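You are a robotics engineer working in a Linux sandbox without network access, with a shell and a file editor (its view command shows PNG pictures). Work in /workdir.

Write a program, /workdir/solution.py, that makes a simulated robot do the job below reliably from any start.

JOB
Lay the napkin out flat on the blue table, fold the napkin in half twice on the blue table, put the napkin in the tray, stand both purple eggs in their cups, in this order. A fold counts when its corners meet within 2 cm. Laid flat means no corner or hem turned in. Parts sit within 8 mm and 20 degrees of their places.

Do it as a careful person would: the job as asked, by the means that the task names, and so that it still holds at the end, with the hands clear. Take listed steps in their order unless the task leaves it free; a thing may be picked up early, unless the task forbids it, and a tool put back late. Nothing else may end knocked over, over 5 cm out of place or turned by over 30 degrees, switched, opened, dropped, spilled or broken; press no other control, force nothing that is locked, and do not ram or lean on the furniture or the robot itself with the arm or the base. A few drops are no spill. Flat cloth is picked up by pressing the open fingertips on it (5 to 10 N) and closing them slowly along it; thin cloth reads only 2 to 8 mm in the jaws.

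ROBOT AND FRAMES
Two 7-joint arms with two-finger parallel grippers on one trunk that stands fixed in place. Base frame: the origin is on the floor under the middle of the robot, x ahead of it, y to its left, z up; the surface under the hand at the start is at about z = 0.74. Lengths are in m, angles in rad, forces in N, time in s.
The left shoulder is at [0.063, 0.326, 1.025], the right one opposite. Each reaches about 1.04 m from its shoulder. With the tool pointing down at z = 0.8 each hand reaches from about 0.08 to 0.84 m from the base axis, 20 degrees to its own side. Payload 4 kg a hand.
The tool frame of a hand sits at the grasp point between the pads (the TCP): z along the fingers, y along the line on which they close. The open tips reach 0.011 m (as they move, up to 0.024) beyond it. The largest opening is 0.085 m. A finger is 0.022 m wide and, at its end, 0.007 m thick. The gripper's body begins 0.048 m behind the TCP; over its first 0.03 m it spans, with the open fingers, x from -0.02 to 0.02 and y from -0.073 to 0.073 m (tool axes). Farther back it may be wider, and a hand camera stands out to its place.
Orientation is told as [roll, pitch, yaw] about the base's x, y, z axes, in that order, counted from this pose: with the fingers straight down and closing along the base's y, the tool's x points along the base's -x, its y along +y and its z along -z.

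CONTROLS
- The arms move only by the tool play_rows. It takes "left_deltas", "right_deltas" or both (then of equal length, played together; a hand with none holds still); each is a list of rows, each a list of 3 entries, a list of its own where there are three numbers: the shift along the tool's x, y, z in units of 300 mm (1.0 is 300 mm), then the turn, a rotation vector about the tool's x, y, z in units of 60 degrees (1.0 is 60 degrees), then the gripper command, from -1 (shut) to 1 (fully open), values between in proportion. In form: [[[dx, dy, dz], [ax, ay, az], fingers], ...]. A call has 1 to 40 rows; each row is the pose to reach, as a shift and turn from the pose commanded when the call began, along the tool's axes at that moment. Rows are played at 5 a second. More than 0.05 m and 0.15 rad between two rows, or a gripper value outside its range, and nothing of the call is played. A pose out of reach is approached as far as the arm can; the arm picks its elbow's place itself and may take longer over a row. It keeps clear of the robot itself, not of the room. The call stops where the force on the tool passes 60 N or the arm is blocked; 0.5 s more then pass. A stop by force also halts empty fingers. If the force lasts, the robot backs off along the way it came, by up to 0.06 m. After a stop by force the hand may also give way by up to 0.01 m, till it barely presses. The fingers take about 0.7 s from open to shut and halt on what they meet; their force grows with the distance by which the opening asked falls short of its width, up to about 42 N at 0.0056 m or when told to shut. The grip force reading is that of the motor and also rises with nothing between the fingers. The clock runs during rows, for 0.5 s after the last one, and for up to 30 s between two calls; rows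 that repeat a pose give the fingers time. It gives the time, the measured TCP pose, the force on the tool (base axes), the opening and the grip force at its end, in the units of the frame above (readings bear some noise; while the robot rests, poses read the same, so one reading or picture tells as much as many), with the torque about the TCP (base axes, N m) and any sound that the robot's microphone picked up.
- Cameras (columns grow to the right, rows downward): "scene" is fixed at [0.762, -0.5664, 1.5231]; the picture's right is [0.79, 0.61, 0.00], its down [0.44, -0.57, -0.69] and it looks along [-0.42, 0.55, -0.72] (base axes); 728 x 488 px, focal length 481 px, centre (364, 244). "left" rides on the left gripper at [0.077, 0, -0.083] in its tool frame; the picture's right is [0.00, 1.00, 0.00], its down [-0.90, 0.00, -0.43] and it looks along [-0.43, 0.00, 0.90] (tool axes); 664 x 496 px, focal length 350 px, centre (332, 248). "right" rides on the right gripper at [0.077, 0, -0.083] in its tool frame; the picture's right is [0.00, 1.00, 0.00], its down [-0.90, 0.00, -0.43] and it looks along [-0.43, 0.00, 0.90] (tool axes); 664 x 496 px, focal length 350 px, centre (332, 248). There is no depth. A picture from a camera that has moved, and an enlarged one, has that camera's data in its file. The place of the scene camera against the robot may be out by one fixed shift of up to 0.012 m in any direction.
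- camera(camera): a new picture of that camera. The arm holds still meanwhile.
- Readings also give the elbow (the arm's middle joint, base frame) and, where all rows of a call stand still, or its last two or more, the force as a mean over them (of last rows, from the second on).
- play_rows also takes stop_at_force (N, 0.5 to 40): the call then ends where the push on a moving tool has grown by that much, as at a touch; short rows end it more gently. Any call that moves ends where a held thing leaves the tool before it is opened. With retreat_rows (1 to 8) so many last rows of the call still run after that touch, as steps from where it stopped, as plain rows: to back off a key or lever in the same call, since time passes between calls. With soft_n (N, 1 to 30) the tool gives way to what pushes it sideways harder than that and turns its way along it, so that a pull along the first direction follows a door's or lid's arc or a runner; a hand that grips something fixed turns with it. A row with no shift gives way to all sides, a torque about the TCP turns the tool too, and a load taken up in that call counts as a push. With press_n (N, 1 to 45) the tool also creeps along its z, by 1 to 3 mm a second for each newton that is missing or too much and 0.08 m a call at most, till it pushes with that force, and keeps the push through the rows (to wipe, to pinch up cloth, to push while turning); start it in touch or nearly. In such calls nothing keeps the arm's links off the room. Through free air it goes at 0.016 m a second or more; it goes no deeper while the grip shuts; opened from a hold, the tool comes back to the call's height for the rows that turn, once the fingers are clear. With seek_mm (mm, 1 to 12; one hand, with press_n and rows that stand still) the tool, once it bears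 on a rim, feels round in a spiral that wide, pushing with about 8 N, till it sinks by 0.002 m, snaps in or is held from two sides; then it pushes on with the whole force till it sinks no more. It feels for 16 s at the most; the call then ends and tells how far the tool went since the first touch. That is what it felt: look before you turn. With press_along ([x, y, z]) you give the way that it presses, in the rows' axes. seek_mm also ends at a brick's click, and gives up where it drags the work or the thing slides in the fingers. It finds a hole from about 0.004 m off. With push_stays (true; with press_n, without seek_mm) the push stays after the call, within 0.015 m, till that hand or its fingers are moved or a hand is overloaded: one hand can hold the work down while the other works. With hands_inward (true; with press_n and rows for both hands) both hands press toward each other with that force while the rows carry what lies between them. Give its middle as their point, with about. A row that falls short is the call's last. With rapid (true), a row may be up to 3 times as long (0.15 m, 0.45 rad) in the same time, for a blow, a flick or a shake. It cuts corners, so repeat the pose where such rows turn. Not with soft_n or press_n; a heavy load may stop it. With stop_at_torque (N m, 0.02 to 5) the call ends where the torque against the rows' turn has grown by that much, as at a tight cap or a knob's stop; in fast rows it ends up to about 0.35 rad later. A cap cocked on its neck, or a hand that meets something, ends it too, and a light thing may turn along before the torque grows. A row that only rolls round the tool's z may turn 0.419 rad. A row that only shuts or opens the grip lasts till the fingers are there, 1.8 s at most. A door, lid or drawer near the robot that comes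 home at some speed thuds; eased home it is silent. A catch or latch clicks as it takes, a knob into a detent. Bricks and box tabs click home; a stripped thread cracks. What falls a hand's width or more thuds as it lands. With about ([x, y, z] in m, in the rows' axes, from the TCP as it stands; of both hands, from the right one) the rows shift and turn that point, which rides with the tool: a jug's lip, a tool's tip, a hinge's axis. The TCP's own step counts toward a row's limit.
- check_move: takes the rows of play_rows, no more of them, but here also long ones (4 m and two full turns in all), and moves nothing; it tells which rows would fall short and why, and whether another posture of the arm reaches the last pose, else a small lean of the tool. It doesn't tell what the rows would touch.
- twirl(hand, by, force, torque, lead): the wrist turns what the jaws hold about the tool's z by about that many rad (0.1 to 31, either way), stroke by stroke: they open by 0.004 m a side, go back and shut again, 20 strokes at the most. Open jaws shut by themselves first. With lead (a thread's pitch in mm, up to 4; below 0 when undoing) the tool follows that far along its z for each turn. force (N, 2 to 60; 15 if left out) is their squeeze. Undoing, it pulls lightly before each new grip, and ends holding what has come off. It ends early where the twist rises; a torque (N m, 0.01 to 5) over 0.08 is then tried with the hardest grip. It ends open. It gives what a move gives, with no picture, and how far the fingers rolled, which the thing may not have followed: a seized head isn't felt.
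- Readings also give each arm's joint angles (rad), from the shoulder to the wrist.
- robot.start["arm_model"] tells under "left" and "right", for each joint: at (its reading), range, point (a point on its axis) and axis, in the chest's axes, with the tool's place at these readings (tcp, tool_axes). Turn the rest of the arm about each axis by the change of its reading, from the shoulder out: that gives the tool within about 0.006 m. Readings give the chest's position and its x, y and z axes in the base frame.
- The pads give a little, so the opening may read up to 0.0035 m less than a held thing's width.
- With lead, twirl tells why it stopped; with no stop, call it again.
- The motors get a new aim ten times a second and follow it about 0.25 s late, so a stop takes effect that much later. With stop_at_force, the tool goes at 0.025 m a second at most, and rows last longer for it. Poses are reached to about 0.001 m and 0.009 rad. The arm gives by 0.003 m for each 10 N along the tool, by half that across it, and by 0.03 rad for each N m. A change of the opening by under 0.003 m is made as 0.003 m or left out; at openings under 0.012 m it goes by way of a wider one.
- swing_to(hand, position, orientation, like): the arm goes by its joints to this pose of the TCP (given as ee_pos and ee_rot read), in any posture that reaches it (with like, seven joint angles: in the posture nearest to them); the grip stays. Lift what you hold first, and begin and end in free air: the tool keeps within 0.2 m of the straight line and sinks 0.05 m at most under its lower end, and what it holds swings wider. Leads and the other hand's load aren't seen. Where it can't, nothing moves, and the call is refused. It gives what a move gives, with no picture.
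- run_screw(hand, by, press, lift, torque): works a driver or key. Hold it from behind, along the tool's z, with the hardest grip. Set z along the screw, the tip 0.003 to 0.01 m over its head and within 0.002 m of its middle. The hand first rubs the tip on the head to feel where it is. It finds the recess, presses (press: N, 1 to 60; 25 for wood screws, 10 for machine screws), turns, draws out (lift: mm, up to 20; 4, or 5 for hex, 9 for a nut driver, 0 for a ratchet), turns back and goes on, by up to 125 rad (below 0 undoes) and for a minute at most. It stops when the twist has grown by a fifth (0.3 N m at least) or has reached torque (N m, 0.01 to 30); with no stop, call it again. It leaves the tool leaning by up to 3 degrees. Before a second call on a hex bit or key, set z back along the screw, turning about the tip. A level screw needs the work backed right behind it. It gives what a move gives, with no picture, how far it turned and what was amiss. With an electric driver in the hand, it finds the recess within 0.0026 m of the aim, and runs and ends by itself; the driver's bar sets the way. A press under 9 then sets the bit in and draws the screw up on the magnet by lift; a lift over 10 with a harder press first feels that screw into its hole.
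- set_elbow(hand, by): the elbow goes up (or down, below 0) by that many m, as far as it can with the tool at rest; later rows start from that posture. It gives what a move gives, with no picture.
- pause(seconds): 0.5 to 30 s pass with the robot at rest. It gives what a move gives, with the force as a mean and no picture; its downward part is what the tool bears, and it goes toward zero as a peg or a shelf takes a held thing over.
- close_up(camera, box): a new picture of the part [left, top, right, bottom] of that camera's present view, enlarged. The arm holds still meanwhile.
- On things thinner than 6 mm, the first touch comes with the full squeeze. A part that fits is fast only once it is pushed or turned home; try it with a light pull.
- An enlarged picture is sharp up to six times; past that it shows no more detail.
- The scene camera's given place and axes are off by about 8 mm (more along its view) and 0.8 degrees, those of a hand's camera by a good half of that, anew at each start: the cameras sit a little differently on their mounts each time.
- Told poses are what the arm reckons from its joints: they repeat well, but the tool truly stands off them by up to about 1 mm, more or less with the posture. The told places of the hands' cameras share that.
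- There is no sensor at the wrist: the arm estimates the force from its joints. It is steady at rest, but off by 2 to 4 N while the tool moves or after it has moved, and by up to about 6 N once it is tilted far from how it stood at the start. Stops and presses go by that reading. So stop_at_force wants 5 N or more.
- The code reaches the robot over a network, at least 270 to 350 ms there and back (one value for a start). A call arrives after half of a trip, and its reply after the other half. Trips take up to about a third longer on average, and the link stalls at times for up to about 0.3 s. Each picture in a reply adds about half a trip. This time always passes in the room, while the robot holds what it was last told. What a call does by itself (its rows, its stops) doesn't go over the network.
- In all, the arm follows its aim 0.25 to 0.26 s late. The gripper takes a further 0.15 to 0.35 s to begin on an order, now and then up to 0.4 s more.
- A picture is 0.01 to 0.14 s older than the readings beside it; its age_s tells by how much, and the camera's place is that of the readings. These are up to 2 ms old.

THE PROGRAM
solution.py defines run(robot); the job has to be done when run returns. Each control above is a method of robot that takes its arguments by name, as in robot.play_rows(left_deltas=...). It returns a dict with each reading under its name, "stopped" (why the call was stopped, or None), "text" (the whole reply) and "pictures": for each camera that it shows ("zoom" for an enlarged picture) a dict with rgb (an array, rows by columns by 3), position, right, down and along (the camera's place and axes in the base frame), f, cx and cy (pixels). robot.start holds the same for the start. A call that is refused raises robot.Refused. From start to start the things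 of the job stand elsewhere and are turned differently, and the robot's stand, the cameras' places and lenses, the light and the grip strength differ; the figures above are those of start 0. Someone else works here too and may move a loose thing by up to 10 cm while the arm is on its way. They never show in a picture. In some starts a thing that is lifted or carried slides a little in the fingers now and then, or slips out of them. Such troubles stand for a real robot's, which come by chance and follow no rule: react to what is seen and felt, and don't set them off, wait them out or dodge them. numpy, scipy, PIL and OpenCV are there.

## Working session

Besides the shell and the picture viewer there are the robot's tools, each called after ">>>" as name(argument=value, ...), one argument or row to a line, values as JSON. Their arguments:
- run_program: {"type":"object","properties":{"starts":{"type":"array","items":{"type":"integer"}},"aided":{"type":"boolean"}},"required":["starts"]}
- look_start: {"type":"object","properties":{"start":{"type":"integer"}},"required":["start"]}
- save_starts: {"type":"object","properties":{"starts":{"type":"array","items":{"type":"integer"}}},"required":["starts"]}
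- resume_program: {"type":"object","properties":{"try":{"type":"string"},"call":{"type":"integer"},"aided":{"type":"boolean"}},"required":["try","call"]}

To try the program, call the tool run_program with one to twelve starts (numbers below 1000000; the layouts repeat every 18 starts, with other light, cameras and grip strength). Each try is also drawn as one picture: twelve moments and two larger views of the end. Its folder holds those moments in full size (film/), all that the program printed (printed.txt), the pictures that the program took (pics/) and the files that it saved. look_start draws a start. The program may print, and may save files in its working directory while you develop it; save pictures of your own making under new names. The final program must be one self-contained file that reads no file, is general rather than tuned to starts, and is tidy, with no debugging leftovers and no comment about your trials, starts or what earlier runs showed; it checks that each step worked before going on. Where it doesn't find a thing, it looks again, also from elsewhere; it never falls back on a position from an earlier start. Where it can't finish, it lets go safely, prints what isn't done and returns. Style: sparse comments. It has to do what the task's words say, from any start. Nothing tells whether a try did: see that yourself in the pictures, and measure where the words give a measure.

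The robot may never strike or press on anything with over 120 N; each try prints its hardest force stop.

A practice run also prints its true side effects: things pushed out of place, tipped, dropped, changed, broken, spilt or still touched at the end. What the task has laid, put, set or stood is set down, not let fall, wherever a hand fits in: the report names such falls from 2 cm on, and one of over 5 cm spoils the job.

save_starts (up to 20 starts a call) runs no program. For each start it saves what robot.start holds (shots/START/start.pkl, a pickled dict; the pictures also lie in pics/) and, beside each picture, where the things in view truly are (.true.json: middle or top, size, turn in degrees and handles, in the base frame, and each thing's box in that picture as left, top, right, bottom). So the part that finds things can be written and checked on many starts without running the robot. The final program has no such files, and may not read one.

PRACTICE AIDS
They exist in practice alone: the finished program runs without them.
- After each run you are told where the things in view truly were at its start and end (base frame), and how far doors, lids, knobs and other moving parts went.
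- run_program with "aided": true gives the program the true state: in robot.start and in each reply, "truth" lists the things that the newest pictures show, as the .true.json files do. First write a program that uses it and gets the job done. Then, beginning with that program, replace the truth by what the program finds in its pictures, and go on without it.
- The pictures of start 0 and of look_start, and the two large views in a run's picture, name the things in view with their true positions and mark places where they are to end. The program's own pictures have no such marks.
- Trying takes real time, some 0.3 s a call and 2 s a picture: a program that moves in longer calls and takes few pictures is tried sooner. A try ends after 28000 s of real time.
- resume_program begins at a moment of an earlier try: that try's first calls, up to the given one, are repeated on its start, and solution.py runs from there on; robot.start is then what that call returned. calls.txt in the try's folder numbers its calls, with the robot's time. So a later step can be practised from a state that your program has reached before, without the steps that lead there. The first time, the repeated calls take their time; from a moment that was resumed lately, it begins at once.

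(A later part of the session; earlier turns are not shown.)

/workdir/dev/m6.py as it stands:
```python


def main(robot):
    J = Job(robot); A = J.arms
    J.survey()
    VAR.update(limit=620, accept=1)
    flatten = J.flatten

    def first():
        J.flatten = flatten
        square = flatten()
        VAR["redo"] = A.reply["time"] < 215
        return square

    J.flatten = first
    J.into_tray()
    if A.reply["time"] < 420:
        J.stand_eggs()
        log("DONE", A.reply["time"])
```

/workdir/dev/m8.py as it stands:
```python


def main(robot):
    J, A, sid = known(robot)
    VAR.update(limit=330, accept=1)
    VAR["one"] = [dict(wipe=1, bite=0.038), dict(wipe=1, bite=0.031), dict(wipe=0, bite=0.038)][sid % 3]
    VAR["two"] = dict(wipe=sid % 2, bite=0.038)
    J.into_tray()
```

View /workdir/w/m.png

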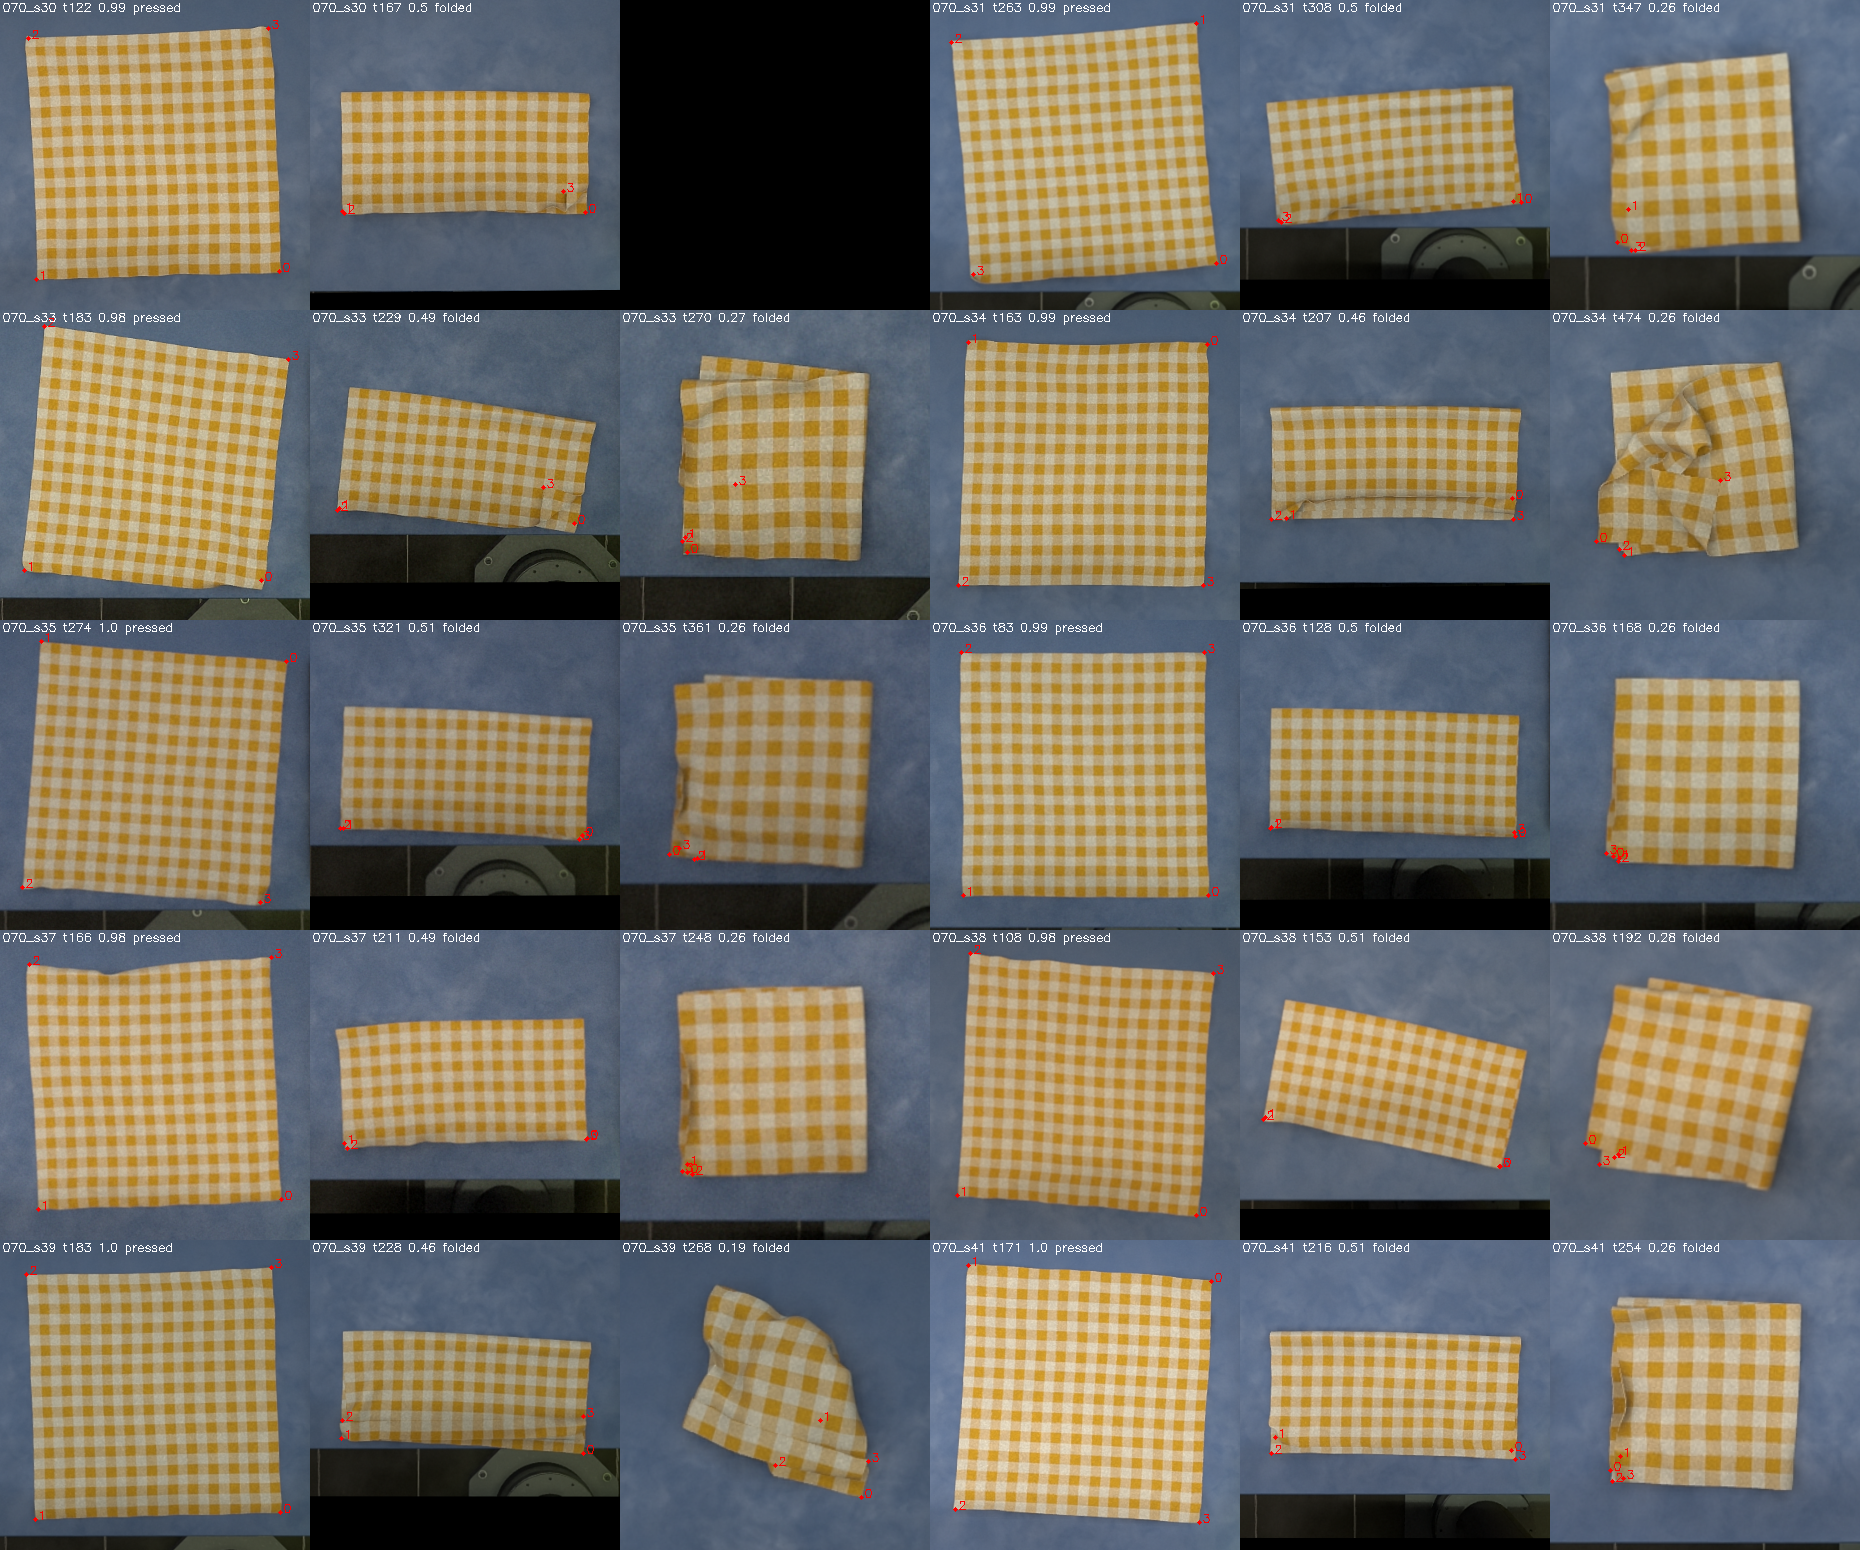

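```bash
cd /workdir/dev; wc -l core.py vis.py egg.py job.py job2.py dbg.py m8.py m6.py; cat core.py
```

```text
  266 core.py
  309 vis.py
   64 egg.py
  539 job.py
  186 job2.py
  141 dbg.py
    8 m8.py
   19 m6.py
 1532 total
import itertools
import math
from collections import namedtuple

import cv2
import numpy as np
from scipy import ndimage, optimize
from scipy.spatial.transform import Rotation as Rot

PI = math.pi
HANDS = ("left", "right")
TABLE = 0.74
TIP = 0.024
OPEN = 0.085
SHOULDER = {"left": np.array([0.06, 0.33, 1.025]), "right": np.array([0.06, -0.33, 1.025])}
WRIST = 0.335
NEAR, REACH = 0.33, 0.705
UPPER_ARM, FOREARM = 0.42, 0.314
YAWS = {"left": (0.3, 5.4), "right": (0.9, 6.0)}
POSTURE = {"left": [0.0, 0.45, -0.5, 1.45, 0.2, 1.35, -0.4], "right": [-0.1, 0.45, -0.5, 1.45, 0.2, 1.35, -0.4]}
FLIP = np.diag([-1.0, 1.0, -1.0])
UP = np.array([0.0, 0.0, 1.0])
EYE = np.array([0.077, 0.0, -0.083 - TIP])
GAZE = np.array([-0.18, 0.0, 0.984])
ZOOM, WHOLE = [125, 0, 539, 310], [0, 0, 664, 496]
FINGERS = [0.24, 0.27, 0.47, 0.95], [0.5, 0.09, 0.09, 0.4]
SIDE = 0.354
CHECK = SIDE / 24
TRAY = (0.33, 0.25)
TRAY_FLOOR, RIM = 0.745, 0.76
CUP_TOP, CUP_R, CUP_GAP = 0.775, 0.0225, 0.068
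EGG_R, EGG_L, EGG_POINT = 0.0212, 0.0276, 0.0022
SEAT = 0.7905
WAYS = np.array([[math.cos(a), math.sin(a)] for a in np.arange(32) * PI / 16])


DUMP, TAG = [], [""]  #D
def log(*a):  #D
    with open("log.txt", "a") as f:  #D
        print(*[np.round(x, 4).tolist() if isinstance(x, (np.ndarray, float)) else x for x in a], file=f)  #D


def unit(v):
    return np.asarray(v, float) / max(np.linalg.norm(v), 1e-9)


def dist(a, b):
    return float(np.linalg.norm(np.asarray(a) - b))


def v3(xy, z=0.0):
    return np.array([xy[0], xy[1], z], float)


def heading(a):
    return np.array([math.cos(a), math.sin(a)])


def angle(v):
    return math.atan2(v[1], v[0])


def perp(v):
    return np.array([-v[1], v[0]])


def cross(a, b):
    return a[..., 0] * b[..., 1] - a[..., 1] * b[..., 0]


def wrap(a, period=2 * PI):
    return (a + period / 2) % period - period / 2


class Pose(namedtuple("Pose", "tip yaw lean width")):
    """Place of the shut fingertips, unwrapped yaw, lean (toward the wrist, in rad) and opening."""

    @property
    def rot(self):
        return Rot.from_rotvec(v3(perp(self.lean))).as_matrix() @ Rot.from_rotvec(UP * self.yaw).as_matrix() @ FLIP

    @property
    def tcp(self):
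        return self.tip - TIP * self.rot[:, 2]

    @property
    def wrist(self):
        return self.tip - WRIST * self.rot[:, 2]

    def but(self, **kw):
        return self._replace(**kw)

    def moved(self, d):
        return self._replace(tip=self.tip + d)

    def back(self, d):
        return self.moved(-d * self.rot[:, 2])


def pose(tip, yaw, width, lean=(0, 0)):
    return Pose(np.array(tip, float), float(yaw), np.array(lean, float), float(width))


def pose_of(tip, rot, width):
    R = rot @ FLIP
    lean = unit(R[:2, 2]) * math.acos(min(R[2, 2], 1))
    return pose(tip, angle((Rot.from_rotvec(-v3(perp(lean))).as_matrix() @ R)[:, 0]), width, lean)


def fit_yaw(hand, tip, yaw, turn=0.0, period=PI):
    """Of the equal yaws, the one that leaves the wrist most room for the turn to come."""
    mid = angle(np.asarray(tip)[:2] - SHOULDER[hand][:2]) + sum(YAWS[hand]) / 2 - turn / 2
    return mid + wrap(yaw - mid, period)


def in_reach(hand, p, way=None):
    """The pose, leaned toward the shoulder (or along a given way) as far as the reach demands."""
    to = unit((SHOULDER[hand] - p.tip)[:2])
    way = to if way is None else way * np.sign(way @ to)
    for a in np.arange(0, 1.2, 0.01):
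        q = p.but(lean=p.lean + a * way)
        if dist(q.wrist, SHOULDER[hand]) < REACH:
            return q
    return None


def reachable(hand, p):
    return in_reach(hand, p) or p


def grounded(p):
    """The pose shifted so that the low edge of the leaning fingertips meets the aim."""
    tilt = np.linalg.norm(p.lean)
    return p.moved(v3(-0.008 * unit(p.lean) * min(1, tilt / 0.15), 0.011 * math.sin(tilt)))


def aimed(hand, target, far, yaw=None, lean=(0, 0)):
    """A pose that has the target in the clear part of the hand's picture, that far from the camera."""
    to, a = unit((SHOULDER[hand] - target)[:2]), 0
    for _ in range(50):
        p = pose(target, fit_yaw(hand, target, PI, 0, 2 * PI) if yaw is None else yaw, OPEN, lean + a * to)
        p = p.moved(-p.rot @ (EYE + far * GAZE))
        reach = dist(p.wrist, SHOULDER[hand])
        if NEAR < reach < REACH:
            break
        a += 0.02 * np.sign(reach - 0.5)
    return p


def between(a, b, step=0.045, rows=1):
    """Rows from the poses a to the poses b, each a dict by hand."""
    need = max(max((dist(a[h].tip, b[h].tip) + TIP * dist(a[h].lean, b[h].lean)) / step,
                   math.hypot(a[h].yaw - b[h].yaw, dist(a[h].lean, b[h].lean)) / 0.13) for h in b)
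    n = max(rows, math.ceil(need))
    return [{h: Pose(*(u + (v - u) * k / n for u, v in zip(a[h], b[h]))) for h in b} for k in range(1, n + 1)]


class Arms:
    def __init__(self, robot):
        self.robot, self.reply = robot, robot.start
        if "left_ee_pos" not in self.reply:  #D
            self.reply = robot.pause(seconds=0.5)  #D
        self.at, self.mount = {}, {h: np.zeros(6) for h in HANDS}
        for h in HANDS:
            w = self.width(h)
            j7 = self.reply[h + "_joint angles"][6]
            self.at[h] = pose([0, 0, 0], PI - j7 if h == "left" else PI + j7, 0 if w < 0.012 else min(w, OPEN))
            self.at[h] = self.measured(h)

    def width(self, hand):
        return self.reply[hand + "_gripper_width"]

    def force(self, hand):
        return np.array(self.reply.get(hand + "_mean force", self.reply[hand + "_wrist_force"]))

    def measured(self, hand):
        old, rot = self.at[hand], Rot.from_euler("xyz", self.reply[hand + "_ee_rot"]).as_matrix() @ FLIP
        p = pose_of(self.reply[hand + "_ee_pos"] + TIP * rot[:, 2], rot, old.width)
        return p.but(yaw=old.yaw + wrap(p.yaw - old.yaw))

    def deltas(self, rows):
        out = {}
        for h in rows[0]:
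            R, p = self.at[h].rot, self.at[h].tcp
            out[h + "_deltas"] = [[(R.T @ (r[h].tcp - p) / 0.3).tolist(),
                                   (Rot.from_matrix(R.T @ r[h].rot).as_rotvec() / (PI / 3)).tolist(),
                                   float(np.clip(2 * r[h].width / OPEN - 1, -1, 1))] for r in rows]
        return out

    def play(self, rows, **kw):
        """Plays the rows; tells whether the hands arrived."""
        while rows:
            n = next((i for i, r in enumerate(rows[:40]) if any(abs(r[h].yaw - self.at[h].yaw) > 2.2 for h in r)), 40)
            part, rows = rows[:n], rows[n:]
            self.reply = self.robot.play_rows(**self.deltas(part), **kw)
            for ln in self.reply["text"].split("\n"):  #D
                if not ln.startswith(("time", "left_", "right_", "chest", "left joints", "right joints", "stops so far")):  #D
                    log("   !", self.reply["time"], ln[:200])  #D
            short = bool(self.reply["stopped"]) or "out of reach" in self.reply["text"]
            for h, p in part[-1].items():
                self.at[h] = p
                real = self.measured(h)
                if short or "press_n" in kw or dist(real.tip, p.tip) > 0.008:
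                    self.at[h] = real
            if self.reply["stopped"] or any(dist(self.at[h].tip, p.tip) > 0.015 for h, p in part[-1].items()) and short:
                return False
            if rows:
                rows = between(self.at, rows[0]) + rows[1:]
        return True

    def route(self, *legs):
        """Rows through the legs, each a dict of poses by hand, or that with a step and a least number of rows."""
        rows, now = [], self.at
        for leg in legs:
            goal, *pace = leg if isinstance(leg, tuple) else (leg,)
            rows += between(now, goal, *pace)
            now = goal
        return rows

    def go(self, *legs, **kw):
        return self.play(self.route(*legs), **kw)

    def way_to(self, goals, height):
        """Legs up, across and down to the goals."""
        up = {h: reachable(h, self.at[h].but(tip=v3(self.at[h].tip, max(self.at[h].tip[2], height)))) for h in goals}
        over = {h: reachable(h, p.but(tip=v3(p.tip, max(p.tip[2], height)))) for h, p in goals.items()}
        return [leg for leg, end in ((up, self.at), (over, goals)) if any(dist(leg[h].tip, end[h].tip) > 1e-6 for h in goals)] + [goals]

    def travel(self, goals, *then, height=0.85):
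        return self.go(*self.way_to(goals, height), *then)

    def can(self, *legs):
        rows = self.route(*legs)
        text = self.robot.check_move(**self.deltas(rows[::-math.ceil(len(rows) / 40)][::-1]))["text"]
        log("  can", text[:200])  #D
        return "every row is in reach" in text

    def shot(self, hand, box=ZOOM):
        self.seen = self.robot.close_up(camera=hand, box=box)
        pic = dict(self.seen["pictures"]["zoom"], open=self.width(hand) > 0.08)
        DUMP.append(dict(hand=hand, time=self.reply["time"], mount=self.mount[hand], truth=self.seen.get("truth"), open=pic["open"], tag=TAG[0]))  #D
        return corrected(pic, self.mount[hand])

    def straighten(self, hand):
        """Brings an arm that has wandered into an odd posture back into the usual one."""
        joints = self.reply[hand + "_joint angles"]
        log("  joints", hand, joints, self.reply[hand + "_elbow"])  #D
        if joints[5] < 0 or not -0.5 < joints[1] < 1.1 or abs(joints[2]) > 1.8 or abs(joints[4]) > 1.5:
            p = self.at[hand]
            self.travel({hand: pose([0.45, p.tip[1], 1.02], fit_yaw(hand, [0.45, p.tip[1]], PI, 0, 2 * PI), OPEN)}, height=0.95)
            self.swing(hand, self.at[hand])

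    def swing(self, hand, p):
        rpy = Rot.from_matrix(p.rot @ FLIP).as_euler("xyz")
        try:
            self.reply = self.robot.swing_to(hand=hand, position=p.tcp.tolist(), orientation=rpy.tolist(), like=POSTURE[hand])
        except self.robot.Refused as e:
            log("refused", hand, str(e))  #D
            return self.go({hand: p})
        self.at[hand] = p.but(width=self.at[hand].width)
        self.at[hand] = self.measured(hand)
        log("swing", hand, self.reply["time"], self.reply[hand + "_joint angles"], self.reply["stopped"])  #D


def nap(reply):  #D
    return next((t for t in reply.get("truth", []) if t["name"] == "napkin"), None)  #D
```

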